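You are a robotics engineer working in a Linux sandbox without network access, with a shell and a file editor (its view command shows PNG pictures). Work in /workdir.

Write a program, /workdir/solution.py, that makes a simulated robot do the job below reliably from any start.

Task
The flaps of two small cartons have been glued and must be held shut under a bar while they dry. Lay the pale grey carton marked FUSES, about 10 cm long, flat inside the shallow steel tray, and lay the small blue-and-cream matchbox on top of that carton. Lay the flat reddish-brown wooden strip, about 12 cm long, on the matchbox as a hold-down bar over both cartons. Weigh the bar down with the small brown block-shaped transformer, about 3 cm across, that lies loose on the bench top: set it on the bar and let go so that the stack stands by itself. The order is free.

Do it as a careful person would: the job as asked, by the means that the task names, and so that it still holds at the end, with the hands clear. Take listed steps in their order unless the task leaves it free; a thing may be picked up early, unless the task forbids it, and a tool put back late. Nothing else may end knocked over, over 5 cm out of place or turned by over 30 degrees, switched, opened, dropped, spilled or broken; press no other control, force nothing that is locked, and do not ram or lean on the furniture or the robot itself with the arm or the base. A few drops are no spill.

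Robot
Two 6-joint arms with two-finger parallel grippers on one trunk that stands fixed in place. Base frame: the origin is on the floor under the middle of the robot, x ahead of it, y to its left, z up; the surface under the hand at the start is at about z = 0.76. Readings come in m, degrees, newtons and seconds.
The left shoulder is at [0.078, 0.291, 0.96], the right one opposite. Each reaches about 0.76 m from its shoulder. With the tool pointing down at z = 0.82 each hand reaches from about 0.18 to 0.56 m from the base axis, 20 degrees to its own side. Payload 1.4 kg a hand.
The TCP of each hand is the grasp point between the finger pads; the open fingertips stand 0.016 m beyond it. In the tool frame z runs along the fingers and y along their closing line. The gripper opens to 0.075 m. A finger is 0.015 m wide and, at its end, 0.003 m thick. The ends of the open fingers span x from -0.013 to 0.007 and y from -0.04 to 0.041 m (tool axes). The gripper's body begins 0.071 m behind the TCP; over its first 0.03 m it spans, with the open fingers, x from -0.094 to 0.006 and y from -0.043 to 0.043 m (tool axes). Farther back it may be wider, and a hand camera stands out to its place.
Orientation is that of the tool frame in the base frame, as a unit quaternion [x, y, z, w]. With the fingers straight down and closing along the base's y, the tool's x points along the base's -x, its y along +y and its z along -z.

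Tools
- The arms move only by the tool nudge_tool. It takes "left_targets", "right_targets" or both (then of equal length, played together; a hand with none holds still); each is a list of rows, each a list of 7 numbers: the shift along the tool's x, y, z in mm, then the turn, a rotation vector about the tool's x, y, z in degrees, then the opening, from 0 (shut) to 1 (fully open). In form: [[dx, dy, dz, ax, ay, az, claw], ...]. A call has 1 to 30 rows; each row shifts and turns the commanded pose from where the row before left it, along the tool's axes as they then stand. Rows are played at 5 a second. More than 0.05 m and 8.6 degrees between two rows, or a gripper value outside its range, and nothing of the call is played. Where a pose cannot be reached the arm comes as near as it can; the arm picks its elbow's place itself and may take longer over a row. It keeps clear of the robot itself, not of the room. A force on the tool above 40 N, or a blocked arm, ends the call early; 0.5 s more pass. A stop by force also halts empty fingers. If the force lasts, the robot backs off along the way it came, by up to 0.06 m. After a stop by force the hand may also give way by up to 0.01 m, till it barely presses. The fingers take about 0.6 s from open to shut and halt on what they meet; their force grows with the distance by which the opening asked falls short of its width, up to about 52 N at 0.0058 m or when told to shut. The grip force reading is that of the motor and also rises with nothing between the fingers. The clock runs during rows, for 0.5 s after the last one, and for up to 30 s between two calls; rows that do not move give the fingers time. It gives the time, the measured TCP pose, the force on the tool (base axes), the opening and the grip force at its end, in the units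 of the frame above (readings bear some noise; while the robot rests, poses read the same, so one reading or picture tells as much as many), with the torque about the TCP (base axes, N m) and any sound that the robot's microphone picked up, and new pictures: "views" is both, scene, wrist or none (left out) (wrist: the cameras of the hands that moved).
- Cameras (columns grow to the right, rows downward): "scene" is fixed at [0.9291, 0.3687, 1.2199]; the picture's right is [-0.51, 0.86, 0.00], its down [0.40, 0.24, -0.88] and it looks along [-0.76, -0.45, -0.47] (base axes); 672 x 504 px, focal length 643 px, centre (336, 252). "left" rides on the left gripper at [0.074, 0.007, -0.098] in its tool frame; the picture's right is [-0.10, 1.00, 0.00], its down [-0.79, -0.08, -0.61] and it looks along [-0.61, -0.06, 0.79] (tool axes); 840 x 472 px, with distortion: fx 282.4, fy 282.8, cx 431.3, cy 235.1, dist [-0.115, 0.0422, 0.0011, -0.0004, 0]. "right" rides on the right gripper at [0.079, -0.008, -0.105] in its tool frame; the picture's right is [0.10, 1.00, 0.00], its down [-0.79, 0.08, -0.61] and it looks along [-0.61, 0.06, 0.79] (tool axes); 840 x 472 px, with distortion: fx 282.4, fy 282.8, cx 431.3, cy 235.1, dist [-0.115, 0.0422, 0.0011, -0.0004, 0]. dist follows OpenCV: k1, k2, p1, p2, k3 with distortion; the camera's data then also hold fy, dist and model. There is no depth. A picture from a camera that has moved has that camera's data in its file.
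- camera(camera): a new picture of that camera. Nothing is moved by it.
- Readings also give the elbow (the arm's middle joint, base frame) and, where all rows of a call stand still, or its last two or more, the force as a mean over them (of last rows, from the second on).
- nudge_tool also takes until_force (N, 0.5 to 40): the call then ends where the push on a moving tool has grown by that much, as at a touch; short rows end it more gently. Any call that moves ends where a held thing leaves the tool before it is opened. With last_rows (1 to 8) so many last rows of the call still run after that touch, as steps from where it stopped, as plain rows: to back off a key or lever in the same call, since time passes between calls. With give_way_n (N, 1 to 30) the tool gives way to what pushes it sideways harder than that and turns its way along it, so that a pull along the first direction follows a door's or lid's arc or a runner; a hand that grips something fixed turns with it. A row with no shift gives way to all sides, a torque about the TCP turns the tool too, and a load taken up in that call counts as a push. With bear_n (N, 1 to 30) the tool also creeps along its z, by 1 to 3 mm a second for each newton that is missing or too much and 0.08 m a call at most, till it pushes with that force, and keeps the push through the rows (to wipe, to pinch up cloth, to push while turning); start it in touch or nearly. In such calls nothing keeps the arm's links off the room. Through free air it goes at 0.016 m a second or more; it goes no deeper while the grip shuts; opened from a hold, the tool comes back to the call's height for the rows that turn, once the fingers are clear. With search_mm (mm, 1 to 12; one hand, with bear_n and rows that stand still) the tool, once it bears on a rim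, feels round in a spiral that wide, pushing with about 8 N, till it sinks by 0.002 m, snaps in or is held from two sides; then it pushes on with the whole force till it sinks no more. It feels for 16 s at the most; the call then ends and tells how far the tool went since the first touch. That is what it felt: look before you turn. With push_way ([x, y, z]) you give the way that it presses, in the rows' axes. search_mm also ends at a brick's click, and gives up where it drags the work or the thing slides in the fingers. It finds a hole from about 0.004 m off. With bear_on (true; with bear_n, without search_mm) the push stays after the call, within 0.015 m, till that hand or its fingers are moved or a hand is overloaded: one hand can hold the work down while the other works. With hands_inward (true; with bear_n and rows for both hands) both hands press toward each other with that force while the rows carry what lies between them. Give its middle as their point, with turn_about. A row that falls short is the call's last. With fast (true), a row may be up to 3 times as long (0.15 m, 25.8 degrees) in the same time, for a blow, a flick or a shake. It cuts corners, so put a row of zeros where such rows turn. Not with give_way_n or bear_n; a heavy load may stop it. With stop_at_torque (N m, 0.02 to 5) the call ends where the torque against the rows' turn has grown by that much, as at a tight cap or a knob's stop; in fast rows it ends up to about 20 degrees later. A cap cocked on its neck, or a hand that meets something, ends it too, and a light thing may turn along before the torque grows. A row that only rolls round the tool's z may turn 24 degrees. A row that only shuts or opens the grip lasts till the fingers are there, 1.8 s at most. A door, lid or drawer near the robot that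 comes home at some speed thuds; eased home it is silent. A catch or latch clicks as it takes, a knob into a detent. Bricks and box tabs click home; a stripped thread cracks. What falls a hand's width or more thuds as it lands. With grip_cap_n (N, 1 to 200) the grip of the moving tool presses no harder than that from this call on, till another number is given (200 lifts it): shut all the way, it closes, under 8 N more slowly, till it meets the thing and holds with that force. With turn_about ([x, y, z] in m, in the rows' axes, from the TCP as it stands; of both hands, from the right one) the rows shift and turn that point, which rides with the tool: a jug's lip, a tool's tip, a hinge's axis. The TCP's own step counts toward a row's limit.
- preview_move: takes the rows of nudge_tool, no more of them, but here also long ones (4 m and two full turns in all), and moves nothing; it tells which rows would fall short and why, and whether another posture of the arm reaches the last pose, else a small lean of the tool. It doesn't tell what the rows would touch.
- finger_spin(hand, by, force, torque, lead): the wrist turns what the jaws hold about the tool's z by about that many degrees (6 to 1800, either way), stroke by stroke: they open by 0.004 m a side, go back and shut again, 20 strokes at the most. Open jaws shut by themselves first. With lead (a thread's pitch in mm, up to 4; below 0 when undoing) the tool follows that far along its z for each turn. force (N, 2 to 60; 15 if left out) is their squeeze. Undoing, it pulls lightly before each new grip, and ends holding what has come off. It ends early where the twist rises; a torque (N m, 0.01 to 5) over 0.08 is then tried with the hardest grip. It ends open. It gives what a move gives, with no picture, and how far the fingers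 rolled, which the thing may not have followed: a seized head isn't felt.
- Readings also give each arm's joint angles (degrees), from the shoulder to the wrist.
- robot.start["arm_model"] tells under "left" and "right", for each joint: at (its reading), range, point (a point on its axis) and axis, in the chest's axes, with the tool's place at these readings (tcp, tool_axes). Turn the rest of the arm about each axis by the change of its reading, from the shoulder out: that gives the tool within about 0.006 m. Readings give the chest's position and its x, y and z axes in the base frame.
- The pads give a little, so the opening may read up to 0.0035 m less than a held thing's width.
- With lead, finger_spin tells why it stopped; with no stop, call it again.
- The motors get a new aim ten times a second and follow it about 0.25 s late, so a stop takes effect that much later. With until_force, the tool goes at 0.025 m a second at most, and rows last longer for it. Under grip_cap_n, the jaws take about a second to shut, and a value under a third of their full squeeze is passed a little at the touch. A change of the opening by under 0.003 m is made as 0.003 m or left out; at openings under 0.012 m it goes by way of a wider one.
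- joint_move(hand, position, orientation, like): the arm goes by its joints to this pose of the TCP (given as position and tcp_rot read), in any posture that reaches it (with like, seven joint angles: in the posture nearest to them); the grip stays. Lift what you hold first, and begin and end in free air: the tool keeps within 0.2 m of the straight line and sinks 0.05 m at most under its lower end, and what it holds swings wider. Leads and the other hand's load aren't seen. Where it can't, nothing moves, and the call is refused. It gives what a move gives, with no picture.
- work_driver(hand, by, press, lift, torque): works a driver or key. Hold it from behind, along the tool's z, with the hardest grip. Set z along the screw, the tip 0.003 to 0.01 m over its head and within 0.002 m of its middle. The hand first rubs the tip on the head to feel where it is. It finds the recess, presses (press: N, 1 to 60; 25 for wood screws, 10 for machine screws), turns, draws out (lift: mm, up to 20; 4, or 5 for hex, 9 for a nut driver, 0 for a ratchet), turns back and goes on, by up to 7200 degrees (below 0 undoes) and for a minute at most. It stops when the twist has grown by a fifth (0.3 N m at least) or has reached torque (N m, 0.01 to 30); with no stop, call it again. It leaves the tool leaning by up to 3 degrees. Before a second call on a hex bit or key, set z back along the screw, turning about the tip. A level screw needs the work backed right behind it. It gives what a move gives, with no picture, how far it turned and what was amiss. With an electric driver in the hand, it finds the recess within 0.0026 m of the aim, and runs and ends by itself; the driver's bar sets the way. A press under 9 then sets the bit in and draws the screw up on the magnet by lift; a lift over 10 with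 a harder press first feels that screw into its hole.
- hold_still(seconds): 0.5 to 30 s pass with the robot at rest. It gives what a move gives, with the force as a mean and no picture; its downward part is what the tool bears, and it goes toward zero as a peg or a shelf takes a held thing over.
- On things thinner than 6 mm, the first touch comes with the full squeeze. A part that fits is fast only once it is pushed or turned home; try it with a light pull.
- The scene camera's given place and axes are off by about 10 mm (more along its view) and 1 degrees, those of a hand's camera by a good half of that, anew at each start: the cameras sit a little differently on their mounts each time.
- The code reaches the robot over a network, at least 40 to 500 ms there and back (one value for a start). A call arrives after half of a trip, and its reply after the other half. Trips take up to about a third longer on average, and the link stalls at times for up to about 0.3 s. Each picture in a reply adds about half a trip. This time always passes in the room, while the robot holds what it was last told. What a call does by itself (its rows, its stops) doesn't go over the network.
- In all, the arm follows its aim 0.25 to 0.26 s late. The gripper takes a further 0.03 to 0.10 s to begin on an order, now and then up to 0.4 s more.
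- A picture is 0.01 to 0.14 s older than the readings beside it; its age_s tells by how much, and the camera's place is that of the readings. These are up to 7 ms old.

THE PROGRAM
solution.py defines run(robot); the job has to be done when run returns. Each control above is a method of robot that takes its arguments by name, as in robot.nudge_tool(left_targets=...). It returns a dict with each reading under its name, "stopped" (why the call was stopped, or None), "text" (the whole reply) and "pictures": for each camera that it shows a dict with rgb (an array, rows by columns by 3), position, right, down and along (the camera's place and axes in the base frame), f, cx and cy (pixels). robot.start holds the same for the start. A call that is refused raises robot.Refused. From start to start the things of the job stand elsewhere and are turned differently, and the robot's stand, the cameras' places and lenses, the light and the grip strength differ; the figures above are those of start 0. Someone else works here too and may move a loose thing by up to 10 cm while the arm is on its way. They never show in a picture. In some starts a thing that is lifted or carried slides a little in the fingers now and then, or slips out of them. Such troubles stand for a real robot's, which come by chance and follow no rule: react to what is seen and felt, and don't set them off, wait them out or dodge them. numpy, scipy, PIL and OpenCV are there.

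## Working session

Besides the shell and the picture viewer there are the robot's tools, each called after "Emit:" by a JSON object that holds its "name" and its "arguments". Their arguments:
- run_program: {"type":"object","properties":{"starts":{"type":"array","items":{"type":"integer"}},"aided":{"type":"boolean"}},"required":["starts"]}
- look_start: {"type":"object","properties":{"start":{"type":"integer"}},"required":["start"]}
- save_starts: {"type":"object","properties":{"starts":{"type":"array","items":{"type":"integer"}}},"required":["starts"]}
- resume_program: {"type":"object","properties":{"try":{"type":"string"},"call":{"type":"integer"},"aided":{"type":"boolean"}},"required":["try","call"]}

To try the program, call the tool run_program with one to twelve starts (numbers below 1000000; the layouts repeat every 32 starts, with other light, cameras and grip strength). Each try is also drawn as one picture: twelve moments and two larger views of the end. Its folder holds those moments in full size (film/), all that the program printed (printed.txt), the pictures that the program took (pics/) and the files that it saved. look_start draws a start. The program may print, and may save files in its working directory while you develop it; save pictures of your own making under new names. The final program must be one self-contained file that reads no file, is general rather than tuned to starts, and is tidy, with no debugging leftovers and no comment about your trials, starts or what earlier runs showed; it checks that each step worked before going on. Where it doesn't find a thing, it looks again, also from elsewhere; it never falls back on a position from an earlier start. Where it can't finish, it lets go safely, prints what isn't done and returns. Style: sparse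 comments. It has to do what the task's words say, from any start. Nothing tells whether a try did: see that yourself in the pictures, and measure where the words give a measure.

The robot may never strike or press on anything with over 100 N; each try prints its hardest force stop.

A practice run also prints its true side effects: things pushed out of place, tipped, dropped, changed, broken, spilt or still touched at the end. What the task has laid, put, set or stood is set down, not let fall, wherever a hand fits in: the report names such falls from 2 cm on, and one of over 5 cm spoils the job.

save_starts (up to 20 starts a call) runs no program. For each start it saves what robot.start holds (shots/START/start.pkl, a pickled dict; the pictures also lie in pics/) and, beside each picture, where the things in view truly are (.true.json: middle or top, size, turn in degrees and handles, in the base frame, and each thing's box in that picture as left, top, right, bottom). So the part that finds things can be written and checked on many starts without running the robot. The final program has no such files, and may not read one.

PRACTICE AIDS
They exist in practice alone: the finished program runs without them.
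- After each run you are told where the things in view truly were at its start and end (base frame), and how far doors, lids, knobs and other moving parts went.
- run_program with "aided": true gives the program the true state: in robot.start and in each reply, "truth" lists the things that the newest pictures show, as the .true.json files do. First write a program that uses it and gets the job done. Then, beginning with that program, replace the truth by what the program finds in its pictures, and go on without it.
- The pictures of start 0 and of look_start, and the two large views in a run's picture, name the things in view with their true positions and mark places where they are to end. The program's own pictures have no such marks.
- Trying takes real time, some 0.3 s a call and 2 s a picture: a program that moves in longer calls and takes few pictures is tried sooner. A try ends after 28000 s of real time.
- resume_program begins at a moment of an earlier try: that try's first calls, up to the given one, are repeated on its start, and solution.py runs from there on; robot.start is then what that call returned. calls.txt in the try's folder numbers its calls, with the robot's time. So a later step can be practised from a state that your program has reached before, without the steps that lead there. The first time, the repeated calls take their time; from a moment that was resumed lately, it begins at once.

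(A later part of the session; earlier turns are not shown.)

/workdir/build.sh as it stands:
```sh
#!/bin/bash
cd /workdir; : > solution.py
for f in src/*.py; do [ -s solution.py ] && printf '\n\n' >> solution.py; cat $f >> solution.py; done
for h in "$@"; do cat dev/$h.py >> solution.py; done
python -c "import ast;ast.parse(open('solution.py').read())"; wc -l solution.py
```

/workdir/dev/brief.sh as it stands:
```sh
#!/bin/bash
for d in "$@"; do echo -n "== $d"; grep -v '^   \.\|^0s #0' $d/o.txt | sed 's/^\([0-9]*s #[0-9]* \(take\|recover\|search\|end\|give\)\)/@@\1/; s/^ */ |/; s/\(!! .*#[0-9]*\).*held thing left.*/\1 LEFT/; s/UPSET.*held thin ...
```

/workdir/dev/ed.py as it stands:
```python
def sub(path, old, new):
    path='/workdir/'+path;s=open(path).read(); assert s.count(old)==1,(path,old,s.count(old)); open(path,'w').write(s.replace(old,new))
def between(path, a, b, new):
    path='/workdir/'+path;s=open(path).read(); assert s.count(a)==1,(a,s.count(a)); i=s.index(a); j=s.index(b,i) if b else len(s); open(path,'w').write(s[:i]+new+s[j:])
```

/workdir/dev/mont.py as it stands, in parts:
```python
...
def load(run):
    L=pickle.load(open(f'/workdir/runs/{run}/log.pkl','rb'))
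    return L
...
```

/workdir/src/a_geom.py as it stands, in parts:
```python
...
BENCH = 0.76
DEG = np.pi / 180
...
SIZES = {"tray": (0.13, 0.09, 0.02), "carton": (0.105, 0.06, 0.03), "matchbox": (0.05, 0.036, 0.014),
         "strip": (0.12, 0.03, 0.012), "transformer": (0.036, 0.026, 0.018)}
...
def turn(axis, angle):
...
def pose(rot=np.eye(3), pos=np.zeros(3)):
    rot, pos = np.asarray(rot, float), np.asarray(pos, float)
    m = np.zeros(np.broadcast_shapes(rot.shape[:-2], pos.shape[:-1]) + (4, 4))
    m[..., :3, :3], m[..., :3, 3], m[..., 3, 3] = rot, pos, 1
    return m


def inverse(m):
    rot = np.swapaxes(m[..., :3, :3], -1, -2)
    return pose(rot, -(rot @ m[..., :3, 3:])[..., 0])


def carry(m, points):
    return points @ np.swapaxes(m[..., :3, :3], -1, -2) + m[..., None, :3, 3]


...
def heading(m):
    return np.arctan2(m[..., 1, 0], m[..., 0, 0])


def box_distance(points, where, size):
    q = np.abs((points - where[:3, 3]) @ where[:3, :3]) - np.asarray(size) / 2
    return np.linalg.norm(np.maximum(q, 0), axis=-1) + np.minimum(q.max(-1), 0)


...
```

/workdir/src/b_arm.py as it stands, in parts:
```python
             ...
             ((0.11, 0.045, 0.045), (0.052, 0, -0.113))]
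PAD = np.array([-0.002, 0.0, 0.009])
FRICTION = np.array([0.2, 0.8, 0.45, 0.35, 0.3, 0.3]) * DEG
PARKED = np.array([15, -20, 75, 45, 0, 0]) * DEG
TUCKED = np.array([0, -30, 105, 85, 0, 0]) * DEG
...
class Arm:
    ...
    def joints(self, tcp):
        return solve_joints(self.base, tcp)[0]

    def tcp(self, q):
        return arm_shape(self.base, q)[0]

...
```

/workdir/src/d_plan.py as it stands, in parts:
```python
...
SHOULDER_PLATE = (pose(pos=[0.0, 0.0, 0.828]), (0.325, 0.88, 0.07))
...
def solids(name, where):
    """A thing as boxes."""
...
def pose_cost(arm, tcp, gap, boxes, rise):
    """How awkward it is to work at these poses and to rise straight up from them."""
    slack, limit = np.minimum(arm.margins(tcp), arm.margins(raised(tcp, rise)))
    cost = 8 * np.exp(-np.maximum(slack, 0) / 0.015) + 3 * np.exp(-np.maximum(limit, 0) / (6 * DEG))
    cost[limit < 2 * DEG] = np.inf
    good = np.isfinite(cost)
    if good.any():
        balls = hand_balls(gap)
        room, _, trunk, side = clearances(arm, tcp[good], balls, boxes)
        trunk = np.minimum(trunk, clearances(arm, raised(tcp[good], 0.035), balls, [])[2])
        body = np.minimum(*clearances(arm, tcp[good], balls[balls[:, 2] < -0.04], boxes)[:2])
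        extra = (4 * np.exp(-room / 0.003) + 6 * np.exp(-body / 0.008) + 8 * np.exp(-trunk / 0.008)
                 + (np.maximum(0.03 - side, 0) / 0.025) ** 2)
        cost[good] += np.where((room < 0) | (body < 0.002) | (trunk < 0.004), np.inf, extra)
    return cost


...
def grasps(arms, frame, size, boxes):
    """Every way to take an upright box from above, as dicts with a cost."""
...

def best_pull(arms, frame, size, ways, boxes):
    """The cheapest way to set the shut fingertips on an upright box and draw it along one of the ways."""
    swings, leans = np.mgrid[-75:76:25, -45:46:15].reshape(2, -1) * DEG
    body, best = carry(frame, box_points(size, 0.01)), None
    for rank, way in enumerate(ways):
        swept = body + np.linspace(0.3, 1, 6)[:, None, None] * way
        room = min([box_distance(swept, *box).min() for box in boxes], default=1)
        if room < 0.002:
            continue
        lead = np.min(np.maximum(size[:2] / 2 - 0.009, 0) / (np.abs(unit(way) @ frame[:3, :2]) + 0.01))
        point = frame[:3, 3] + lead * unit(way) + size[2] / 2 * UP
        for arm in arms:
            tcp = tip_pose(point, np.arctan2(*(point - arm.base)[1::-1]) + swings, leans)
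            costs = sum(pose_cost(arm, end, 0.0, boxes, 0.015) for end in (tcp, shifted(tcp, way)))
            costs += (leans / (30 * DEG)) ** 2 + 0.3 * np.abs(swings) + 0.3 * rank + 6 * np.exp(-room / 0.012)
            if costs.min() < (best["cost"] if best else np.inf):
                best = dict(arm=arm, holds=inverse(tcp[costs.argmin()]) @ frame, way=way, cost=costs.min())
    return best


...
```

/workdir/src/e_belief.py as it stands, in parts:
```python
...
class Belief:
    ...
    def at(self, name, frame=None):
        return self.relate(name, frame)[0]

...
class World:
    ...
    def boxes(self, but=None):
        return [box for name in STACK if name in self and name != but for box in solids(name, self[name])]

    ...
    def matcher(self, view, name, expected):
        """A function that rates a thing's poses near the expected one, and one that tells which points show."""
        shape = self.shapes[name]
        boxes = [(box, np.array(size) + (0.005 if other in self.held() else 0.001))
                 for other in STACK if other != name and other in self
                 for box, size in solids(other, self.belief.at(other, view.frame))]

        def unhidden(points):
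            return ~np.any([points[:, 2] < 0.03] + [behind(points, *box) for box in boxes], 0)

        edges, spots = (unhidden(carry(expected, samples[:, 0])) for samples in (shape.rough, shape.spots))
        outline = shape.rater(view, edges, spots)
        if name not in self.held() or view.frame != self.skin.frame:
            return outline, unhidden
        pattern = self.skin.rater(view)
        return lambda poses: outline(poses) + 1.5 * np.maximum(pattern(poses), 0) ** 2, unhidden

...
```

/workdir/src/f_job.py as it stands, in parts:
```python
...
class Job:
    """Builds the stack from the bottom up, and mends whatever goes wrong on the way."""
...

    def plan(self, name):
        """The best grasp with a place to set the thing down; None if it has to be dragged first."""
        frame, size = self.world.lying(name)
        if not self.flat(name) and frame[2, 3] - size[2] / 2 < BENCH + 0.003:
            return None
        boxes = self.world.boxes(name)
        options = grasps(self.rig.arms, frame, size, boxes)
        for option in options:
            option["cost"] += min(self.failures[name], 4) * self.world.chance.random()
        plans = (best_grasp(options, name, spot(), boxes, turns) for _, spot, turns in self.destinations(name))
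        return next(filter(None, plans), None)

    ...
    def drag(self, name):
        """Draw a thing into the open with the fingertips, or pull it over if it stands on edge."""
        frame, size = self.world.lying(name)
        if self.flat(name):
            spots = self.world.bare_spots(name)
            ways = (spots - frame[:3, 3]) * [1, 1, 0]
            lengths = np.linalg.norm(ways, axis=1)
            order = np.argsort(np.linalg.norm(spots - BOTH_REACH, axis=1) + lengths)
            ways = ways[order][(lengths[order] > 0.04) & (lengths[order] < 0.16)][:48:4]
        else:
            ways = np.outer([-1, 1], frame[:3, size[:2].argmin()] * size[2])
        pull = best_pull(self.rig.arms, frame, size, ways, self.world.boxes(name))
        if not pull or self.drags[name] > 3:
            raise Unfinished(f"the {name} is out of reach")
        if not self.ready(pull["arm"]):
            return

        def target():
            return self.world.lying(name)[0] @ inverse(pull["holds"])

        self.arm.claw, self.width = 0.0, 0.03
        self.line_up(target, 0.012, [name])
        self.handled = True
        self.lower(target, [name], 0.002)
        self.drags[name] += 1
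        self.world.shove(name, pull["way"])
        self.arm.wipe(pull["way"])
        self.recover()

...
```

View /workdir/out/a.png

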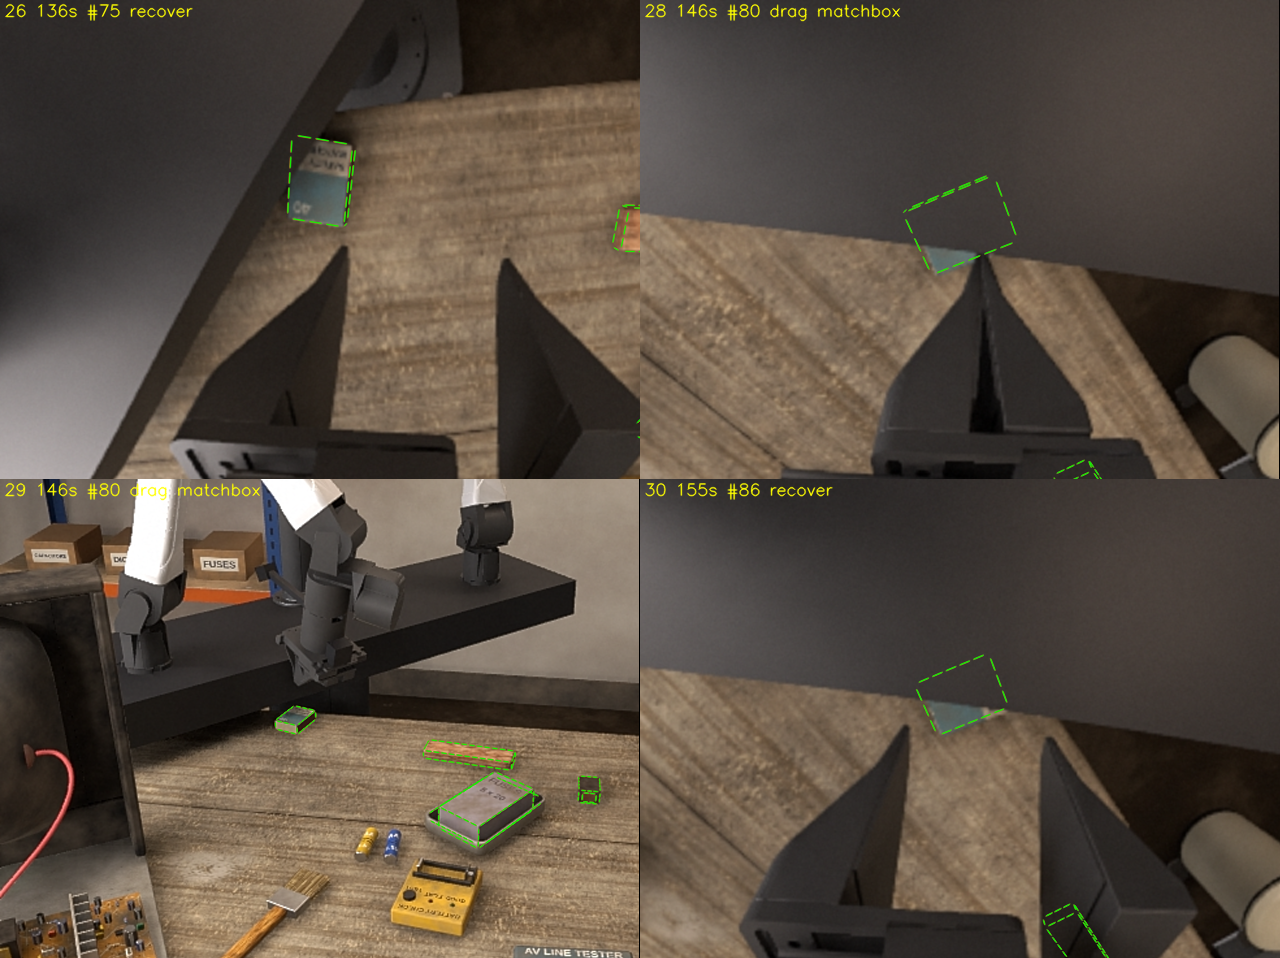

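```bash
cd /workdir/dev && export OMP_NUM_THREADS=1 OPENBLAS_NUM_THREADS=1 && PYTHONPATH=. python - <<'EOF'
from ed import *
sub('src/e_belief.py','''                 for box, size in solids(other, self.belief.at(other, view.frame))]
''','''                 for box, size in solids(other, self.belief.at(other, view.frame))]
        boxes.append((inverse(self[view.frame]) @ SHOULDER_PLATE[0], SHOULDER_PLATE[1]))
''')
sub('src/d_plan.py','''        extra = (4 * np.exp(-room / 0.003) + 6 * np.exp(-body / 0.008) + 8 * np.exp(-trunk / 0.008)
                 + (np.maximum(0.03 - side, 0) / 0.025) ** 2)
''','''        sight = box_distance(carry(tcp[good], SIGHT_LINE), *SHOULDER_PLATE).min(-1)
        extra = (4 * np.exp(-room / 0.003) + 6 * np.exp(-body / 0.008) + 8 * np.exp(-trunk / 0.008)
                 + (np.maximum(0.03 - side, 0) / 0.025) ** 2 + 6 * np.exp(-np.maximum(sight, 0) / 0.008))
''')
sub('src/b_arm.py','''PAD = np.array([-0.002, 0.0, 0.009])
''','''PAD = np.array([-0.002, 0.0, 0.009])
SIGHT_LINE = np.linspace([0.0, 0.0, 0.04], [0.077, 0.0, -0.1], 12)
''')
sub('src/d_plan.py','''def best_pull(arms, frame, size, ways, boxes):''','''def best_pull(arms, frame, size, ways, boxes, whim):''')
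sub('src/d_plan.py','''+ 0.3 * rank + 6 * np.exp(-room / 0.012)
''','''+ 0.3 * rank + 6 * np.exp(-room / 0.012) + whim()
''')
sub('src/f_job.py','''ways, self.world.boxes(name))''','''ways, self.world.boxes(name), lambda: self.whim(name))''')
sub('src/f_job.py','''            option["cost"] += min(self.failures[name], 4) * self.world.chance.random()
''','''            option["cost"] += self.whim(name)
''')
sub('src/f_job.py','''    def plan(self, name):''','''    def whim(self, name):
        """A random cost that grows with the failures, so that a failed plan isn't simply repeated."""
        return min(self.failures[name], 4) * self.world.chance.random()

    def plan(self, name):''')
EOF
cat t_plan.py; cat > t_pull.py <<'EOF'
from show import *
class Fake:
    Refused=type('Refused',(Exception,),{})
    def __init__(s,k): s.start=pickle.load(open(f'/workdir/shots/{k}/start.pkl','rb'))
j=Job(Fake(9));arms=j.rig.arms
for name,x,y,yaw in [('matchbox',.174,-.138,-62),('matchbox',.163,-.167,-62),('matchbox',.15,-.1,0),('matchbox',.17,-.03,30),('matchbox',.19,-.03,30),('matchbox',.14,-.06,30),('carton',.17,-.15,10),('carton',.17,-.15,80),('carton',.19,-.2,45),('carton',.14,-.2,20)]:
    size=np.array(SIZES[name]);fr=pose(turn(2,yaw*DEG),[x,y,BENCH+size[2]/2])
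    g=sorted(grasps(arms,fr,size,[]),key=lambda o:o['cost'])
    ways=np.array([[.08,0,0],[.07,.04,0],[.07,-.04,0],[.12,0,0]])
    p=best_pull(arms,fr,size,ways,[],lambda:0)
    def d(o):
        if not o: return None
        t=fr@inverse(o['holds']);return o['arm'].name,'cost %.1f lean %.0f yaw %.0f'%(o['cost'],np.arcsin(t[2,0])/DEG,(heading(t)/DEG+360)%360-180),'sight %.0f'%(box_distance(carry(t,SIGHT_LINE),*SHOULDER_PLATE).min()*1e3),(o['arm'].joints(t)/DEG).round()
    print(name,x,y,yaw,'grasp',d(g[0] if g else None),'\n    pull',d(p))
EOF
python t_pull.py
```

```text
from truecam import *
class Fake:
    Refused=type('Refused',(Exception,),{})
    def __init__(s,k): s.start=pickle.load(open(f'/workdir/shots/{k}/start.pkl','rb'))
def one(a):
    k,seed=a;rs=np.random.default_rng(seed*100+k)
    j=Job(Fake(k));W=j.world;T=entries(f'shot{k}')[0]['T'];W.bare[:]=0
    for n in STACK: W.belief.place(n,None,T[n][0],np.zeros((6,6)))
    mv=''
    if seed:
        for _ in range(50):
            n=STACK[rs.integers(5)];an=rs.uniform(0,6.28);d=rs.uniform(.04,.1)
            W.belief.mean[n]=pose(turn(2,heading(T[n][0])+rs.normal(0,.4)),T[n][0][:3,3]+[d*np.cos(an),d*np.sin(an),0])
            if not W.clashes(n) and W[n][0,3]>.24: mv=f'{n[:4]} {W[n][:2,3]*1e3}';break
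            W.belief.mean[n]=T[n][0]
    o=f'{k:2d}';worst=0
    for name in STACK[1:]:
        bx=W.boxes(name);g=best_grasp(grasps(j.rig.arms,*W.lying(name),bx),name,j.seat(name),bx,twists(name))
        if g is None: o+=f' | {name[:4]} NONE';W.belief.mean[name]=j.seat(name);worst=99;continue
        an,c=set_down(g,name,j.seat(name),bx,twists(name));t=W.lying(name)[0]@inverse(g['holds'])
        o+=f" | {name[:4]} {g['arm'].name[0]} l{np.arcsin(t[2,0])/DEG:3.0f} w{g['width']*1e3:.0f} tw{wrap(an,np.pi)/DEG:3.0f} c{g['cost']:.1f}+{c:.1f}";worst=max(worst,c+g['cost'])
        W.belief.mean[name]=j.seat(name)@pose(turn(2,an))
    return worst,o+' '+mv
with mp.Pool(2) as P:
    for w,o in P.map(one,[(k,0) for k in range(20)]): print(o)
    R=P.map(one,[(k,s) for k in range(20) for s in range(1,9)])
    print('moved',len(R),sum(w>50 for w,o in R),sum(w>14 for w,o in R))
    for w,o in R:
        if w>50: print(o)
matchbox 0.174 -0.138 -62 grasp None 
    pull ('right', 'cost 4.2 lean 30 yaw 50', 'sight 15', array([ 50.,  40., 111.,  59.,  -0.,  -0.]))
matchbox 0.163 -0.167 -62 grasp None 
    pull ('right', 'cost 11.1 lean 30 yaw 47', 'sight 4', array([ 47.,  36., 119.,  55.,   0.,  -0.]))
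matchbox 0.15 -0.1 0 grasp None 
    pull None
matchbox 0.17 -0.03 30 grasp None 
    pull ('right', 'cost 4.8 lean 30 yaw -10', 'sight 9', array([ 45.,  41., 107.,  50.,  24.,  51.]))
matchbox 0.19 -0.03 30 grasp ('left', 'cost 8.7 lean 30 yaw 30', 'sight 14', array([-48.,  41., 109.,  36., -29., -77.])) 
    pull ('right', 'cost 1.7 lean 15 yaw 36', 'sight 15', array([56., 42., 96., 56.,  5., 19.]))
matchbox 0.14 -0.06 30 grasp None 
    pull None
carton 0.17 -0.15 10 grasp None 
    pull ('right', 'cost 0.6 lean 15 yaw 44', 'sight 27', array([ 44.,  26., 121.,  49.,  -0.,  -0.]))
carton 0.17 -0.15 80 grasp None 
    pull ('right', 'cost 2.9 lean 30 yaw 49', 'sight 18', array([ 49.,  38., 111.,  61.,   0.,   0.]))
carton 0.19 -0.2 45 grasp None 
    pull ('right', 'cost 0.5 lean 15 yaw 32', 'sight 28', array([ 32.,  21., 128.,  46.,   0.,   0.]))
carton 0.14 -0.2 20 grasp None 
    pull ('right', 'cost 4.6 lean 30 yaw 38', 'sight 10', array([ 38.,  32., 122.,  56.,  -0.,  -0.]))
```

```bash
cd /workdir && ./build.sh hook && ./dev/brief.sh runs/016_start{5,0,7,10,12,15,16,17,18} | cut -c1-420
```

```text
1707 solution.py
== runs/016_start5
#5 take carton @2 |plan right lean 5 w 0.06 gap 0.075 cost 1.3
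#10 take carton @4 |plan right lean 5 w 0.06 gap 0.075 cost 1.3 |low [-1 0 0] |#36 put carton @14 |low [-1 0 1] rel [-1 0 10] true [-1 1 10] |placed True rel [-1 0 9] true [-1 1 9] twist 1
#59 take matchbox @22 |plan right lean -0 w 0.036 gap 0.058 cost 0.8 |low [0 0 -1] |#85 put matchbox @32 |low [-1 1 0] rel [-1 1 23] true [-1 1 22] |placed True rel [0 1 22] true [-1 1 22] twist -0
#112 take strip @42 |plan right lean -25 w 0.03 gap 0.052 cost 2.4 |low [-1 1 1] |#137 put strip @52 |low [1 0 -1] rel [1 0 12] true [0 0 13] |placed True rel [0 0 13] true [0 0 13] twist -1
#164 take transformer @62 |plan left lean -25 w 0.026 gap 0.048 cost 2.2 |low [0 2 -1] |#191 put transformer @72 |low [0 1 0] rel [0 1 15] true [0 2 15] |placed True rel [0 2 15] true [-1 2 15] twist -90
#219 end
== runs/016_start0
#5 take carton @2 |plan right lean -20 w 0.06 gap 0.075 cost 2.0
#10 take carton @4 |plan right lean -20 w 0.06 gap 0.075 cost 1.9 |low [-1 1 0] |#36 put carton @14 |low [0 1 1] rel [-1 1 9] true [0 0 9] |placed True rel [-1 0 9] true [0 0 9] twist 1
#64 take matchbox @24 |plan right lean 20 w 0.05 gap 0.072 cost 1.4 |low [1 0 -1] |#85 put matchbox @32 |low [0 1 0] rel [0 1 22] true [1 0 22] |placed True rel [-1 -1 22] true [-2 -4 22] twist 16
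#112 take strip @42 |plan left lean 20 w 0.03 gap 0.052 cost 1.0 |low [0 1 -1] |#134 put strip @50 |low [1 -1 1] rel [1 -1 14] true [2 1 15] |placed True rel [1 0 13] true [1 1 13] twist -0
#162 take transformer @60 |plan left lean -25 w 0.026 gap 0.048 cost 2.0 |low [0 1 0] |#188 put transformer @70 |low [1 0 -1] rel [1 0 15] true [0 0 15] |placed True rel [1 0 15] true [1 0 15] twist -90
#220 end
== runs/016_start7
#5 take carton @2 |plan right lean 5 w 0.06 gap 0.075 cost 0.9
#10 take carton @4 |plan right lean 5 w 0.06 gap 0.075 cost 0.9 |low [-1 1 0] |#36 put carton @14 |low [0 5 0] rel [0 5 9] true [1 4 9] |placed True rel [1 5 9] true [1 4 9] twist -1
#66 take matchbox @24 |plan right lean -5 w 0.036 gap 0.058 cost 0.8 |low [-1 0 0] |#91 put matchbox @34 |low [0 0 1] rel [0 0 23] true [0 0 22] |placed True rel [0 0 22] true [0 0 22] twist -0
#117 take strip @44 |plan left lean -25 w 0.03 gap 0.052 cost 1.9 |low [0 0 0] |#139 put strip @52 |low [2 0 0] rel [2 0 13] true [1 1 13] |placed True rel [3 0 13] true [2 1 13] twist -0
#165 take transformer @62 |plan left lean -30 w 0.026 gap 0.048 cost 3.1 |low [0 1 0] |#187 put transformer @70 |low [2 0 0] rel [2 0 15] true [1 1 15] |placed True rel [1 1 15] true [1 1 15] twist 0
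#219 end
== runs/016_start10
#5 take carton @2 |plan right lean -35 w 0.06 gap 0.075 cost 3.7
#10 take carton @4 |plan right lean -35 w 0.06 gap 0.075 cost 3.7 |low [-1 0 -1] |#36 put carton @14 |low [5 3 2] rel [6 4 12] true [7 5 12] |placed True rel [8 5 9] true [7 5 9] twist 0
#68 take matchbox @26 |plan right lean -40 w 0.036 gap 0.058 cost 4.0 |low [-1 0 0] |#94 put matchbox @36 |low [1 1 0] rel [1 1 22] true [2 1 22] |placed True rel [3 1 22] true [3 1 22] twist 0
#117 take strip @44 |plan right lean -40 w 0.03 gap 0.052 cost 4.0 |low [-2 -1 0] |!! #134 LEFT |
#134 recover  @50 |UPSET #134 the strip slipped out |seek strip True [497 97 766] up [-0.  0.  1.] on None best 2.47 2.44 2.41 2.37 true [493 100 766] 0
#140 take strip @52 |plan right lean -40 w 0.03 gap 0.052 cost 4.5 |low [-1 0 0] |#161 put strip @60 |low [3 3 1] rel [3 3 14] true [2 4 13] |placed True rel [4 4 13] true [2 4 13] twist 0
#195 take transformer @74 |plan left lean -45 w 0.026 gap 0.048 cost 5.4 |UPSET #201 things have moved since the step was planned
#201 recover  @76
#206 take transformer @78 |plan left lean -45 w 0.026 gap 0.048 cost 5.5 |low [-3 1 -1] |#226 put transformer @86 |low [1 0 0] rel [1 0 15] true [1 0 15] |placed True rel [1 0 15] true [2 0 15] twist -0
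#258 end
== runs/016_start12
#5 take carton @2 |plan right lean -5 w 0.06 gap 0.075 cost 1.8
#10 take carton @4 |plan right lean -5 w 0.06 gap 0.075 cost 1.6 |low [0 0 0] |#36 put carton @14 |low [0 0 1] rel [0 0 10] true [1 0 9] |placed True rel [-1 0 9] true [1 0 9] twist -0
#64 take matchbox @24 |plan right lean 0 w 0.05 gap 0.072 cost 0.8 |low [-1 -1 0] |#85 put matchbox @32 |low [-1 -1 -1] rel [-1 -1 21] true [0 -1 23] |placed True rel [0 -1 22] true [0 -1 22] twist -0
#107 take strip @40 |plan right lean -20 w 0.03 gap 0.052 cost 1.8 |low [0 2 3] |#132 put strip @50 |low [0 0 0] rel [0 0 13] true [-1 0 13] |placed True rel [2 -2 13] true [1 -2 13] twist -0
#159 take transformer @60 |plan left lean -35 w 0.026 gap 0.048 cost 3.1 |low [0 1 1] |#186 put transformer @70 |low [2 0 0] rel [2 0 15] true [2 0 15] |placed True rel [1 -2 15] true [3 0 15] twist -90
#218 end
== runs/016_start15
#5 take carton @2 |plan left lean -25 w 0.06 gap 0.075 cost 2.6 |low [0 2 -1] |#30 put carton @12 |low [3 1 1] rel [3 1 10] true [3 0 9] |placed True rel [3 1 9] true [2 0 9] twist 0
#58 take matchbox @22 |plan left lean -20 w 0.036 gap 0.058 cost 1.6 |low [1 0 1] |#84 put matchbox @32 |low [0 1 1] rel [0 1 23] true [0 2 22] |placed True rel [0 1 22] true [0 2 22] twist 0
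#105 take strip @40 |plan left lean -20 w 0.03 gap 0.052 cost 1.5 |low [1 1 0] |#131 put strip @50 |low [0 0 0] rel [0 0 13] true [-1 0 13] |placed True rel [0 0 13] true [-2 0 13] twist -0
#153 take transformer @58 |plan left lean -25 w 0.026 gap 0.048 cost 2.0 |UPSET #166 the transformer is not where it was
#166 recover  @64
#171 take transformer @66 |plan left lean -30 w 0.026 gap 0.048 cost 2.4 |low [0 1 0] |#192 put transformer @74 |low [2 0 -1] rel [2 0 14] true [2 0 15] |placed True rel [1 0 15] true [1 1 15] twist -1
#224 end
== runs/016_start16
#5 take carton @2 |plan right lean -10 w 0.06 gap 0.075 cost 2.7
#10 take carton @4 |plan right lean -10 w 0.06 gap 0.075 cost 3.4 |low [0 2 1] |#35 put carton @14 |low [1 2 1] rel [0 2 10] true [0 2 10] |placed True rel [1 2 9] true [0 2 9] twist -0
#62 take matchbox @24 |plan right lean -15 w 0.036 gap 0.058 cost 1.4 |low [0 1 0] |#88 put matchbox @34 |low [0 0 1] rel [0 0 23] true [0 0 22] |placed True rel [1 3 22] true [0 0 22] twist 0
#114 take strip @44 |plan right lean -25 w 0.03 gap 0.052 cost 1.9 |low [-1 1 -1] |#140 put strip @54 |low [1 2 0] rel [1 2 13] true [1 2 13] |placed True rel [0 1 13] true [-1 1 13] twist -0
#166 take transformer @64 |plan left lean -40 w 0.026 gap 0.048 cost 3.8 |low [0 0 -1] |#192 put transformer @74 |low [2 -1 -1] rel [2 -1 14] true [2 -1 15] |placed True rel [2 -1 15] true [1 -2 15] twist -0
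#224 end
== runs/016_start17
#5 take carton @2 |plan left lean 10 w 0.06 gap 0.075 cost 1.8 |low [0 0 1] |#30 put carton @12 |low [0 2 2] rel [0 2 11] true [-1 2 9] |placed True rel [-1 2 9] true [-1 2 9] twist -1
#53 take matchbox @20 |plan right lean 10 w 0.05 gap 0.072 cost 0.9
#58 take matchbox @22 |plan right lean 10 w 0.05 gap 0.072 cost 0.9 |low [-1 0 -1] |#84 put matchbox @32 |low [1 -1 -1] rel [1 -1 21] true [2 -1 22] |placed True rel [2 -1 22] true [0 -3 22] twist 0
#110 take strip @42 |plan left lean 5 w 0.03 gap 0.052 cost 0.5 |low [0 0 0] |#136 put strip @52 |low [1 1 2] rel [1 1 15] true [1 1 15] |placed True rel [1 1 13] true [1 1 13] twist -0
#161 take transformer @62 |plan left lean 15 w 0.036 gap 0.058 cost 1.8 |low [0 0 1] |#182 put transformer @70 |low [1 1 -1] rel [1 0 14] true [1 -2 17] |placed True rel [-1 0 15] true [-1 -1 15] twist -75
#214 end
== runs/016_start18
#5 take carton @2 |plan right lean -10 w 0.06 gap 0.075 cost 5.0
#10 take carton @4 |plan right lean -10 w 0.06 gap 0.075 cost 4.9 |low [0 0 0] |#36 put carton @14 |low [0 2 0] rel [0 2 9] true [0 3 9] |placed True rel [-1 2 9] true [-1 2 9] twist -1
#60 take matchbox @22 |plan right lean -10 w 0.036 gap 0.058 cost 0.9 |UPSET #65 things have moved since the step was planned
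#65 recover  @24
#70 take matchbox @26 |plan right lean -15 w 0.036 gap 0.058 cost 1.6 |low [0 1 0] |#91 put matchbox @34 |low [0 0 0] rel [0 0 22] true [0 0 22] |placed True rel [2 -3 22] true [-3 1 22] twist -2
#113 take strip @42 |plan right lean -30 w 0.03 gap 0.052 cost 2.6 |low [-1 0 0] |!! #135 LEFT |
#135 recover  @50 |UPSET #135 the strip slipped out |seek strip True [511 9 766] up [0. 0. 1.] on None best 2.54 2.53 2.53 2.52 true [509 17 766] 0
#141 take strip @52 |plan right lean -30 w 0.03 gap 0.052 cost 2.8 |low [0 -1 -2] |#167 put strip @62 |low [0 -1 0] rel [0 -1 13] true [-1 -2 13] |placed True rel [0 -1 13] true [-1 -2 13] twist -0
#189 take transformer @70 |plan left lean -45 w 0.026 gap 0.048 cost 5.4 |low [-1 1 -1] |#215 put transformer @80 |low [-1 0 0] rel [-1 1 15] true [-1 1 15] |placed True rel [-1 1 15] true [-1 1 15] twist -89
#241 end
```

Emit:
{"name": "run_program", "arguments": {"starts": [9,41,32,33,34,35,36,37], "aided": true}}

```text
start 9: the program ran to its end; ended at 426 s after 235 calls; force stops 0; side effects: none; picture: runs/017_start9/film.png
truly, at the start (base frame, m): fuse box middle [0.339, -0.152, 0.775], turned 104.0 degrees; parts tray middle [0.523, -0.074, 0.77], turned -79.0 degrees; matchbox middle [0.24, -0.11, 0.767], turned -147.0 degrees; wooden offcut middle [0.397, 0.001, 0.766], turned -142.0 degrees; small transformer middle [0.559, 0.064, 0.769], turned 45.0 degrees; AA battery middle [0.486, -0.221, 0.767], turned 130.0 degrees; AA battery middle [0.507, -0.2, 0.767], turned 138.0 degrees; dusting brush middle [0.535, -0.371, 0.766], turned 115.0 degrees; black test button middle [0.601, -0.244, 0.78], slid to -0.0 (shut 0.0, open 0.001); sprung battery contact middle [0.614, -0.178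, 0.785], slid to -0.0 (shut 0.0, open 0.004); battery checker middle [0.608, -0.212, 0.775], turned -143.0 degrees; anode lead middle [0.458, -0.557, 0.897]; opened television middle [0.423, -0.647, 0.926], turned 78.0 degrees; yoke harness middle [0.446, -0.612, 0.867]; solder reel middle [0.679, -0.367, 0.773], turned 5.0 degrees
truly, at the end (base frame, m): fuse box middle [0.524, -0.073, 0.779], turned 11.0 degrees; parts tray middle [0.522, -0.074, 0.77], turned -79.0 degrees; matchbox middle [0.524, -0.072, 0.801], turned -169.0 degrees; wooden offcut middle [0.522, -0.076, 0.814], turned -79.0 degrees; small transformer middle [0.524, -0.075, 0.829], turned 41.0 degrees
truly, parts that move: black test button slides from 0 (shut) to 1 (open) mm: -0 at the start, -0 to -0 on the way, -0 at the end; sprung battery contact slides from 0 (shut) to 4 (open) mm: -0 at the start, -0 to -0 on the way, -0 at the end; tester switch turns from -10 (shut) to 10 (open) degrees: -10 at the start, -10 to -10 on the way, -10 at the end
Trying again: things have moved since the step was planned
Done: the carton, matchbox, strip and transformer stand stacked in the tray.

start 41: the program ran to its end; ended at 330 s after 205 calls; force stops 0; side effects: none; picture: runs/017_start41/film.png
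truly, at the start (base frame, m): fuse box middle [0.339, -0.152, 0.775], turned 104.0 degrees; parts tray middle [0.523, -0.074, 0.77], turned -79.0 degrees; matchbox middle [0.24, -0.11, 0.767], turned -147.0 degrees; wooden offcut middle [0.397, 0.001, 0.766], turned -142.0 degrees; small transformer middle [0.559, 0.064, 0.769], turned 45.0 degrees; AA battery middle [0.486, -0.221, 0.767], turned 130.0 degrees; AA battery middle [0.507, -0.2, 0.767], turned 138.0 degrees; dusting brush middle [0.535, -0.371, 0.766], turned 115.0 degrees; black test button middle [0.601, -0.244, 0.78], slid to -0.0 (shut 0.0, open 0.001); sprung battery contact middle [0.614, -0.178, 0.785], slid to -0.0 (shut 0.0, open 0.004); battery checker middle [0.608, -0.212, 0.775], turned -143.0 degrees; anode lead middle [0.458, -0.557, 0.897]; opened television middle [0.423, -0.647, 0.926], turned 78.0 degrees; yoke harness middle [0.446, -0.612, 0.867]; solder reel middle [0.679, -0.367, 0.773], turned 5.0 degrees
truly, at the end (base frame, m): fuse box middle [0.522, -0.074, 0.779], turned 11.0 degrees; parts tray middle [0.521, -0.075, 0.77], turned -79.0 degrees; matchbox middle [0.523, -0.073, 0.801], turned -169.0 degrees; wooden offcut middle [0.519, -0.077, 0.814], turned -79.0 degrees; small transformer middle [0.521, -0.077, 0.829], turned 25.0 degrees
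truly, parts that move: black test button slides from 0 (shut) to 1 (open) mm: -0 at the start, -0 to -0 on the way, -0 at the end; sprung battery contact slides from 0 (shut) to 4 (open) mm: -0 at the start, -0 to -0 on the way, -0 at the end; tester switch turns from -10 (shut) to 10 (open) degrees: -10 at the start, -10 to -10 on the way, -10 at the end
Done: the carton, matchbox, strip and transformer stand stacked in the tray.

start 32: the program ran to its end; ended at 615 s after 387 calls; force stops 0; side effects: none; picture: runs/017_start32/film.png
truly, at the start (base frame, m): fuse box middle [0.325, -0.151, 0.775], turned 130.0 degrees; parts tray middle [0.483, 0.008, 0.77], turned -135.0 degrees; matchbox middle [0.221, -0.064, 0.767], turned 42.0 degrees; wooden offcut middle [0.446, 0.15, 0.766], turned -88.0 degrees; small transformer middle [0.559, 0.134, 0.769], turned 45.0 degrees; AA battery middle [0.486, -0.15, 0.767], turned 130.0 degrees; AA battery middle [0.507, -0.129, 0.767], turned 138.0 degrees; dusting brush middle [0.535, -0.3, 0.766], turned 115.0 degrees; black test button middle [0.601, -0.173, 0.78], slid to -0.0 (shut 0.0, open 0.001); sprung battery contact middle [0.614, -0.107, 0.785], slid to -0.0 (shut 0.0, open 0.004); battery checker middle [0.608, -0.142, 0.775], turned -143.0 degrees; anode lead middle [0.458, -0.486, 0.897]; solder reel middle [0.679, -0.296, 0.773], turned 5.0 degrees; yoke harness middle [0.446, -0.541, 0.867]; opened television middle [0.423, -0.576, 0.926], turned 78.0 degrees; brass wool tip cleaner middle [0.746, -0.23, 0.773], turned 45.0 degrees
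truly, at the end (base frame, m): fuse box middle [0.492, 0.002, 0.779], turned 135.0 degrees; parts tray middle [0.483, 0.008, 0.77], turned -135.0 degrees; matchbox middle [0.493, 0.002, 0.801], turned -46.0 degrees; wooden offcut middle [0.492, 0.002, 0.814], turned 30.0 degrees; small transformer middle [0.495, 0.003, 0.829], turned -60.0 degrees
truly, parts that move: black test button slides from 0 (shut) to 1 (open) mm: -0 at the start, -0 to -0 on the way, -0 at the end; sprung battery contact slides from 0 (shut) to 4 (open) mm: -0 at the start, -0 to -0 on the way, -0 at the end; tester switch turns from -10 (shut) to 10 (open) degrees: -10 at the start, -10 to -10 on the way, -10 at the end
Trying again: things have moved since the step was planned
Trying again: the right arm stopped: stopped in row 5 (right hand): the held thing left the tool; the commanded pose is now the measured one
Trying again: things have moved since the step was planned
Trying again: the left arm stopped: stopped in row 5 (left hand): the held thing left the tool; the commanded pose is now the measured one
Trying again: the left arm stopped: stopped in row 4 (left hand): the held thing left the tool; the commanded pose is now the measured one
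Done: the carton, matchbox, strip and transformer stand stacked in the tray.

start 33: the program ran to its end; ended at 338 s after 222 calls; force stops 0; side effects: none; picture: runs/017_start33/film.png
truly, at the start (base frame, m): fuse box middle [0.417, -0.192, 0.775], turned 145.0 degrees; parts tray middle [0.572, -0.053, 0.77], turned -29.0 degrees; matchbox middle [0.313, -0.069, 0.767], turned -166.0 degrees; wooden offcut middle [0.397, -0.005, 0.766], turned 47.0 degrees; small transformer middle [0.629, 0.064, 0.769], turned 45.0 degrees; AA battery middle [0.556, -0.221, 0.767], turned 130.0 degrees; AA battery middle [0.577, -0.2, 0.767], turned 138.0 degrees; dusting brush middle [0.606, -0.371, 0.766], turned 115.0 degrees
truly, at the end (base frame, m): fuse box middle [0.572, -0.053, 0.779], turned -120.0 degrees; parts tray middle [0.571, -0.054, 0.77], turned -29.0 degrees; matchbox middle [0.572, -0.051, 0.801], turned 60.0 degrees; wooden offcut middle [0.573, -0.051, 0.814], turned -30.0 degrees; small transformer middle [0.574, -0.052, 0.829], turned 60.0 degrees
truly, parts that move: sprung battery contact slides from 0 (shut) to 4 (open) mm: -0 at the start, -0 to -0 on the way, -0 at the end; black test button slides from 0 (shut) to 1 (open) mm: -0 at the start, -0 to -0 on the way, -0 at the end; tester switch turns from -10 (shut) to 10 (open) degrees: -10 at the start, -10 to -10 on the way, -10 at the end
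Done: the carton, matchbox, strip and transformer stand stacked in the tray.

start 34: the program ran to its end; ended at 387 s after 228 calls; force stops 0; side effects: none; picture: runs/017_start34/film.png
truly, at the start (base frame, m): fuse box middle [0.287, -0.076, 0.775], turned 49.0 degrees; parts tray middle [0.425, 0.064, 0.77], turned 26.0 degrees; matchbox middle [0.361, -0.036, 0.767], turned -147.0 degrees; wooden offcut middle [0.534, 0.187, 0.766], turned -42.0 degrees; small transformer middle [0.594, 0.099, 0.769], turned 45.0 degrees; AA battery middle [0.521, -0.186, 0.767], turned 130.0 degrees; AA battery middle [0.542, -0.164, 0.767], turned 138.0 degrees
truly, at the end (base frame, m): fuse box middle [0.424, 0.065, 0.779], turned -64.0 degrees; parts tray middle [0.425, 0.064, 0.77], turned 26.0 degrees; matchbox middle [0.424, 0.069, 0.801], turned -64.0 degrees; wooden offcut middle [0.424, 0.069, 0.814], turned 26.0 degrees; small transformer middle [0.424, 0.069, 0.829], turned 115.0 degrees
truly, parts that move: sprung battery contact slides from 0 (shut) to 4 (open) mm: -0 at the start, -0 to -0 on the way, -0 at the end; black test button slides from 0 (shut) to 1 (open) mm: -0 at the start, -0 to -0 on the way, -0 at the end; tester switch turns from -10 (shut) to 10 (open) degrees: -10 at the start, -10 to -10 on the way, -10 at the end
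Trying again: things have moved since the step was planned
Done: the carton, matchbox, strip and transformer stand stacked in the tray.

start 35: the program ran to its end; ended at 359 s after 210 calls; force stops 0; side effects: none; picture: runs/017_start35/film.png
truly, at the start (base frame, m): fuse box middle [0.275, -0.211, 0.775], turned -102.0 degrees; parts tray middle [0.444, -0.017, 0.77], turned 99.0 degrees; matchbox middle [0.317, 0.031, 0.767], turned -143.0 degrees; wooden offcut middle [0.451, 0.164, 0.766], turned -44.0 degrees; small transformer middle [0.559, 0.134, 0.769], turned 45.0 degrees; AA battery middle [0.486, -0.15, 0.767], turned 130.0 degrees; AA battery middle [0.507, -0.129, 0.767], turned 138.0 degrees; dusting brush middle [0.535, -0.3, 0.766], turned 115.0 degrees; black test button middle [0.601, -0.173, 0.78], slid to -0.0 (shut 0.0, open 0.001); sprung battery contact middle [0.614, -0.107, 0.785], slid to -0.0 (shut 0.0, open 0.004); battery checker middle [0.608, -0.142, 0.775], turned -143.0 degrees; anode lead middle [0.458, -0.486, 0.897]
truly, at the end (base frame, m): fuse box middle [0.444, -0.017, 0.779], turned -172.0 degrees; parts tray middle [0.443, -0.017, 0.77], turned 99.0 degrees; matchbox middle [0.444, -0.019, 0.801], turned -172.0 degrees; wooden offcut middle [0.442, -0.018, 0.814], turned -82.0 degrees; small transformer middle [0.444, -0.017, 0.829], turned 8.0 degrees
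truly, parts that move: black test button slides from 0 (shut) to 1 (open) mm: -0 at the start, -0 to -0 on the way, -0 at the end; sprung battery contact slides from 0 (shut) to 4 (open) mm: -0 at the start, -0 to -0 on the way, -0 at the end; tester switch turns from -10 (shut) to 10 (open) degrees: -10 at the start, -10 to -10 on the way, -10 at the end
Done: the carton, matchbox, strip and transformer stand stacked in the tray.

start 36: the program ran to its end; ended at 406 s after 218 calls; force stops 0; side effects: none; picture: runs/017_start36/film.png
truly, at the start (base frame, m): fuse box middle [0.283, -0.149, 0.775], turned 157.0 degrees; parts tray middle [0.522, -0.017, 0.77], turned 16.0 degrees; matchbox middle [0.249, -0.042, 0.767], turned 55.0 degrees; wooden offcut middle [0.399, 0.056, 0.766], turned -109.0 degrees; small transformer middle [0.594, 0.099, 0.769], turned 45.0 degrees; AA battery middle [0.521, -0.186, 0.767], turned 130.0 degrees; AA battery middle [0.542, -0.164, 0.767], turned 138.0 degrees; dusting brush middle [0.57, -0.335, 0.766], turned 115.0 degrees; black test button middle [0.636, -0.209, 0.78], slid to -0.0 (shut 0.0, open 0.001); sprung battery contact middle [0.649, -0.143, 0.785], slid to -0.0 (shut 0.0, open 0.004); battery checker middle [0.643, -0.177, 0.775], turned -143.0 degrees; anode lead middle [0.493, -0.522, 0.897]; opened television middle [0.458, -0.611, 0.926], turned 78.0 degrees; solder reel middle [0.714, -0.331, 0.773], turned 5.0 degrees; TV main board middle [0.537, -0.528, 0.807], turned 78.0 degrees
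truly, at the end (base frame, m): fuse box middle [0.522, -0.017, 0.779], turned 106.0 degrees; parts tray middle [0.522, -0.017, 0.77], turned 16.0 degrees; matchbox middle [0.522, -0.015, 0.801], turned -73.0 degrees; wooden offcut middle [0.522, -0.014, 0.814], turned -164.0 degrees; small transformer middle [0.521, -0.014, 0.829], turned 76.0 degrees
truly, parts that move: black test button slides from 0 (shut) to 1 (open) mm: -0 at the start, -0 to -0 on the way, -0 at the end; sprung battery contact slides from 0 (shut) to 4 (open) mm: -0 at the start, -0 to -0 on the way, -0 at the end; tester switch turns from -10 (shut) to 10 (open) degrees: -10 at the start, -10 to -10 on the way, -10 at the end
Done: the carton, matchbox, strip and transformer stand stacked in the tray.

start 37: the program ran to its end; ended at 358 s after 232 calls; force stops 0; side effects: none; picture: runs/017_start37/film.png
truly, at the start (base frame, m): fuse box middle [0.258, -0.132, 0.775], turned 79.0 degrees; parts tray middle [0.398, -0.074, 0.77], turned 52.0 degrees; matchbox middle [0.278, -0.015, 0.767], turned 40.0 degrees; wooden offcut middle [0.46, 0.076, 0.766], turned -166.0 degrees; small transformer middle [0.559, 0.064, 0.769], turned 45.0 degrees; AA battery middle [0.486, -0.221, 0.767], turned 130.0 degrees; AA battery middle [0.507, -0.2, 0.767], turned 138.0 degrees; dusting brush middle [0.535, -0.371, 0.766], turned 115.0 degrees; sprung battery contact middle [0.614, -0.178, 0.785], slid to -0.0 (shut 0.0, open 0.004); battery checker middle [0.608, -0.212, 0.775], turned -143.0 degrees
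truly, at the end (base frame, m): fuse box middle [0.402, -0.077, 0.779], turned 141.0 degrees; parts tray middle [0.398, -0.074, 0.77], turned 52.0 degrees; matchbox middle [0.4, -0.077, 0.801], turned 140.0 degrees; wooden offcut middle [0.405, -0.07, 0.814], turned -130.0 degrees; small transformer middle [0.405, -0.07, 0.829], turned 51.0 degrees
truly, parts that move: sprung battery contact slides from 0 (shut) to 4 (open) mm: -0 at the start, -0 to -0 on the way, -0 at the end; black test button slides from 0 (shut) to 1 (open) mm: -0 at the start, -0 to -0 on the way, -0 at the end; tester switch turns from -10 (shut) to 10 (open) degrees: -10 at the start, -10 to -10 on the way, -10 at the end
Trying again: things have moved since the step was planned
Done: the carton, matchbox, strip and transformer stand stacked in the tray.
```

```bash
cd /workdir && ./dev/brief.sh runs/017_start{9,32,37} | cut -c1-480; grep -h "placed" runs/017_*/o.txt | awk '{print}' | sed 's/   placed //' | tr '\n' ';' | sed 's/ twist//g; s/True //g; s/rel //g; s/ true//g'
```

```text
== runs/017_start9
#5 take carton @2 |plan right lean 10 w 0.06 gap 0.075 cost 1.0
#10 take carton @4 |plan right lean 10 w 0.06 gap 0.075 cost 1.0 |UPSET #19 things have moved since the step was planned
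#19 recover  @8
#24 take carton @10 |plan right lean 10 w 0.06 gap 0.075 cost 1.4 |low [0 0 0] |#46 put carton @18 |low [1 2 1] rel [1 2 10] true [1 1 9] |placed True rel [1 2 9] true [2 1 9] twist 0
#75 take matchbox @28 |plan right lean 20 w 0.036 gap 0.058 cost 1.1 |low [0 0 1] |#101 put matchbox @38 |low [0 0 0] rel [0 0 22] true [0 0 22] |placed True rel [-1 1 22] true [-1 1 22] twist 0
#123 take strip @46 |plan right lean -25 w 0.03 gap 0.052 cost 1.9 |low [0 0 0] |#149 put strip @56 |low [1 0 0] rel [1 0 13] true [1 0 13] |placed True rel [1 0 13] true [1 -1 13] twist -0
#172 take transformer @64 |plan left lean -35 w 0.026 gap 0.048 cost 3.0 |low [0 1 0] |#198 put transformer @74 |low [2 0 0] rel [2 0 15] true [2 1 15] |placed True rel [2 2 15] true [2 1 15] twist 29
#235 end
== runs/017_start32
#5 take carton @2 |plan right lean -20 w 0.06 gap 0.075 cost 2.0
#10 take carton @4 |plan right lean -20 w 0.06 gap 0.075 cost 1.9 |low [0 0 -1] |#36 put carton @14 |low [1 1 1] rel [1 1 10] true [1 1 9] |placed True rel [0 1 9] true [1 1 9] twist 0
#63 take matchbox @24 |plan right lean 20 w 0.05 gap 0.072 cost 1.6 |low [-2 -1 0] |#84 put matchbox @32 |low [0 0 1] rel [-96 -77 -11] true [-95 -78 -11] |placed False rel [-96 -79 -12] true [-95 -78 -12] twist -22
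#114 take matchbox @44 |plan right lean -20 w 0.036 gap 0.058 cost 1.5 |low [0 0 -1] |#140 put matchbox @54 |low [0 -1 0] rel [0 -1 22] true [1 0 22] |placed True rel [0 -1 22] true [0 0 22] twist -1
#163 take strip @62 |plan left lean 20 w 0.03 gap 0.052 cost 1.0 |UPSET #173 things have moved since the step was planned
#173 recover  @66
#178 take strip @68 |plan right lean -25 w 0.03 gap 0.052 cost 2.8 |low [0 -1 0] |#206 put strip @78 |!! #207 LEFT |
#207 recover  @78 |UPSET #207 the strip slipped out |seek strip True [349 50 766] up [0. 0. 1.] on None best 2.34 2.34 2.34 2.34 true [402 115 766] 0
#213 take strip @80 |plan right lean -20 w 0.03 gap 0.052 cost 2.2 |UPSET #218 things have moved since the step was planned
#218 recover  @82
#223 take strip @84 |plan left lean 25 w 0.03 gap 0.052 cost 2.3 |low [-2 3 0] |#244 put strip @92 |low [-1 0 0] rel [-1 0 13] true [-1 0 14] |placed True rel [-1 0 13] true [-1 0 13] twist -15
#267 take transformer @100 |plan left lean -25 w 0.026 gap 0.048 cost 2.0 |low [1 1 -1] |#293 put transformer @110 |!! #294 LEFT |
#294 recover  @110 |UPSET #294 the transformer slipped out |seek transformer True [551 138 769] up [-0.  0.  1.] on None best 2.18 2.18 2.17 2.17 true [549 139 769] 0
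#300 take transformer @112 |plan left lean -25 w 0.036 gap 0.058 cost 2.7 |low [1 0 1] |#326 put transformer @122 |!! #327 LEFT |
#327 recover  @122 |UPSET #327 the transformer slipped out |seek transformer True [546 142 769] up [-0.  0.  1.] on None best 2.13 2.13 2.13 2.13 true [544 144 769] 0
#333 take transformer @124 |plan left lean -35 w 0.036 gap 0.058 cost 3.3 |low [0 0 -1] |#355 put transformer @132 |low [2 1 0] rel [2 2 15] true [2 1 15] |placed True rel [3 1 15] true [3 1 15] twist -1
#387 end
== runs/017_start37
#5 take carton @2 |plan right lean 5 w 0.06 gap 0.075 cost 1.4
#10 take carton @4 |plan right lean 5 w 0.06 gap 0.075 cost 1.3 |low [-1 -1 -1] |#36 put carton @14 |low [1 0 1] rel [1 0 10] true [0 0 9] |placed True rel [0 0 9] true [0 0 9] twist -0
#60 take matchbox @22 |plan right lean 0 w 0.036 gap 0.058 cost 0.7 |low [0 0 -1] |#86 put matchbox @32 |low [0 -1 1] rel [0 -1 23] true [0 -1 22] |placed True rel [-1 -1 22] true [-2 0 22] twist -3
#108 take strip @40 |plan right lean -25 w 0.03 gap 0.052 cost 2.4 |UPSET #113 things have moved since the step was planned
#113 recover  @42
#118 take strip @44 |plan right lean -20 w 0.03 gap 0.052 cost 1.9 |low [0 0 -1] |#144 put strip @54 |low [1 0 0] rel [1 0 13] true [1 1 13] |placed True rel [-2 3 13] true [0 1 13] twist -0
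#170 take transformer @64 |plan left lean -25 w 0.026 gap 0.048 cost 2.3 |low [1 0 -1] |#193 put transformer @72 |low [0 1 0] rel [0 1 15] true [0 1 15] |placed True rel [2 4 15] true [0 0 15] twist -89
#232 end
[0 1 9] [1 1 9] 0;False [-96 -79 -12] [-95 -78 -12] -22;[0 -1 22] [0 0 22] -1;[-1 0 13] [-1 0 13] -15;[3 1 15] [3 1 15] -1;[1 0 9] [1 1 9] -0;[-1 1 22] [-1 2 22] -0;[2 -1 13] [1 0 13] -0;[1 0 15] [1 -1 15] 0;[-2 1 9] [-1 1 9] 0;[-1 4 22] [-1 4 22] -0;[0 0 13] [0 0 13] 0;[-1 1 15] [0 0 15] -2;[-1 -1 9] [1 0 9] -1;[-1 -1 22] [-1 -1 22] -0;[-1 0 13] [-2 0 13] -0;[2 1 15] [2 1 15] -1;[-2 1 9] [0 0 9] 0;[0 2 22] [0 2 22] 1;[-1 1 13] [0 1 13] -0;[0 1 15] [-1 0 15] -30;[0 0 9] [0 0 9] -0;[-1 -1 22] [-2 0 22] -3;[-2 3 13] [0 1 13] -0;[2 4 15] [0 0 15] -89;[-1 1 9] [1 1 9] -1;[1 1 22] [0 1 22] -0;[1 -1 13] [1 -1 13] -0;[1 1 15] [2 0 15] 15;[1 2 9] [2 1 9] 0;[-1 1 22] [-1 1 22] 0;[1 0 13] [1 -1 13] -0;[2 2 15] [2 1 15] 29;
```

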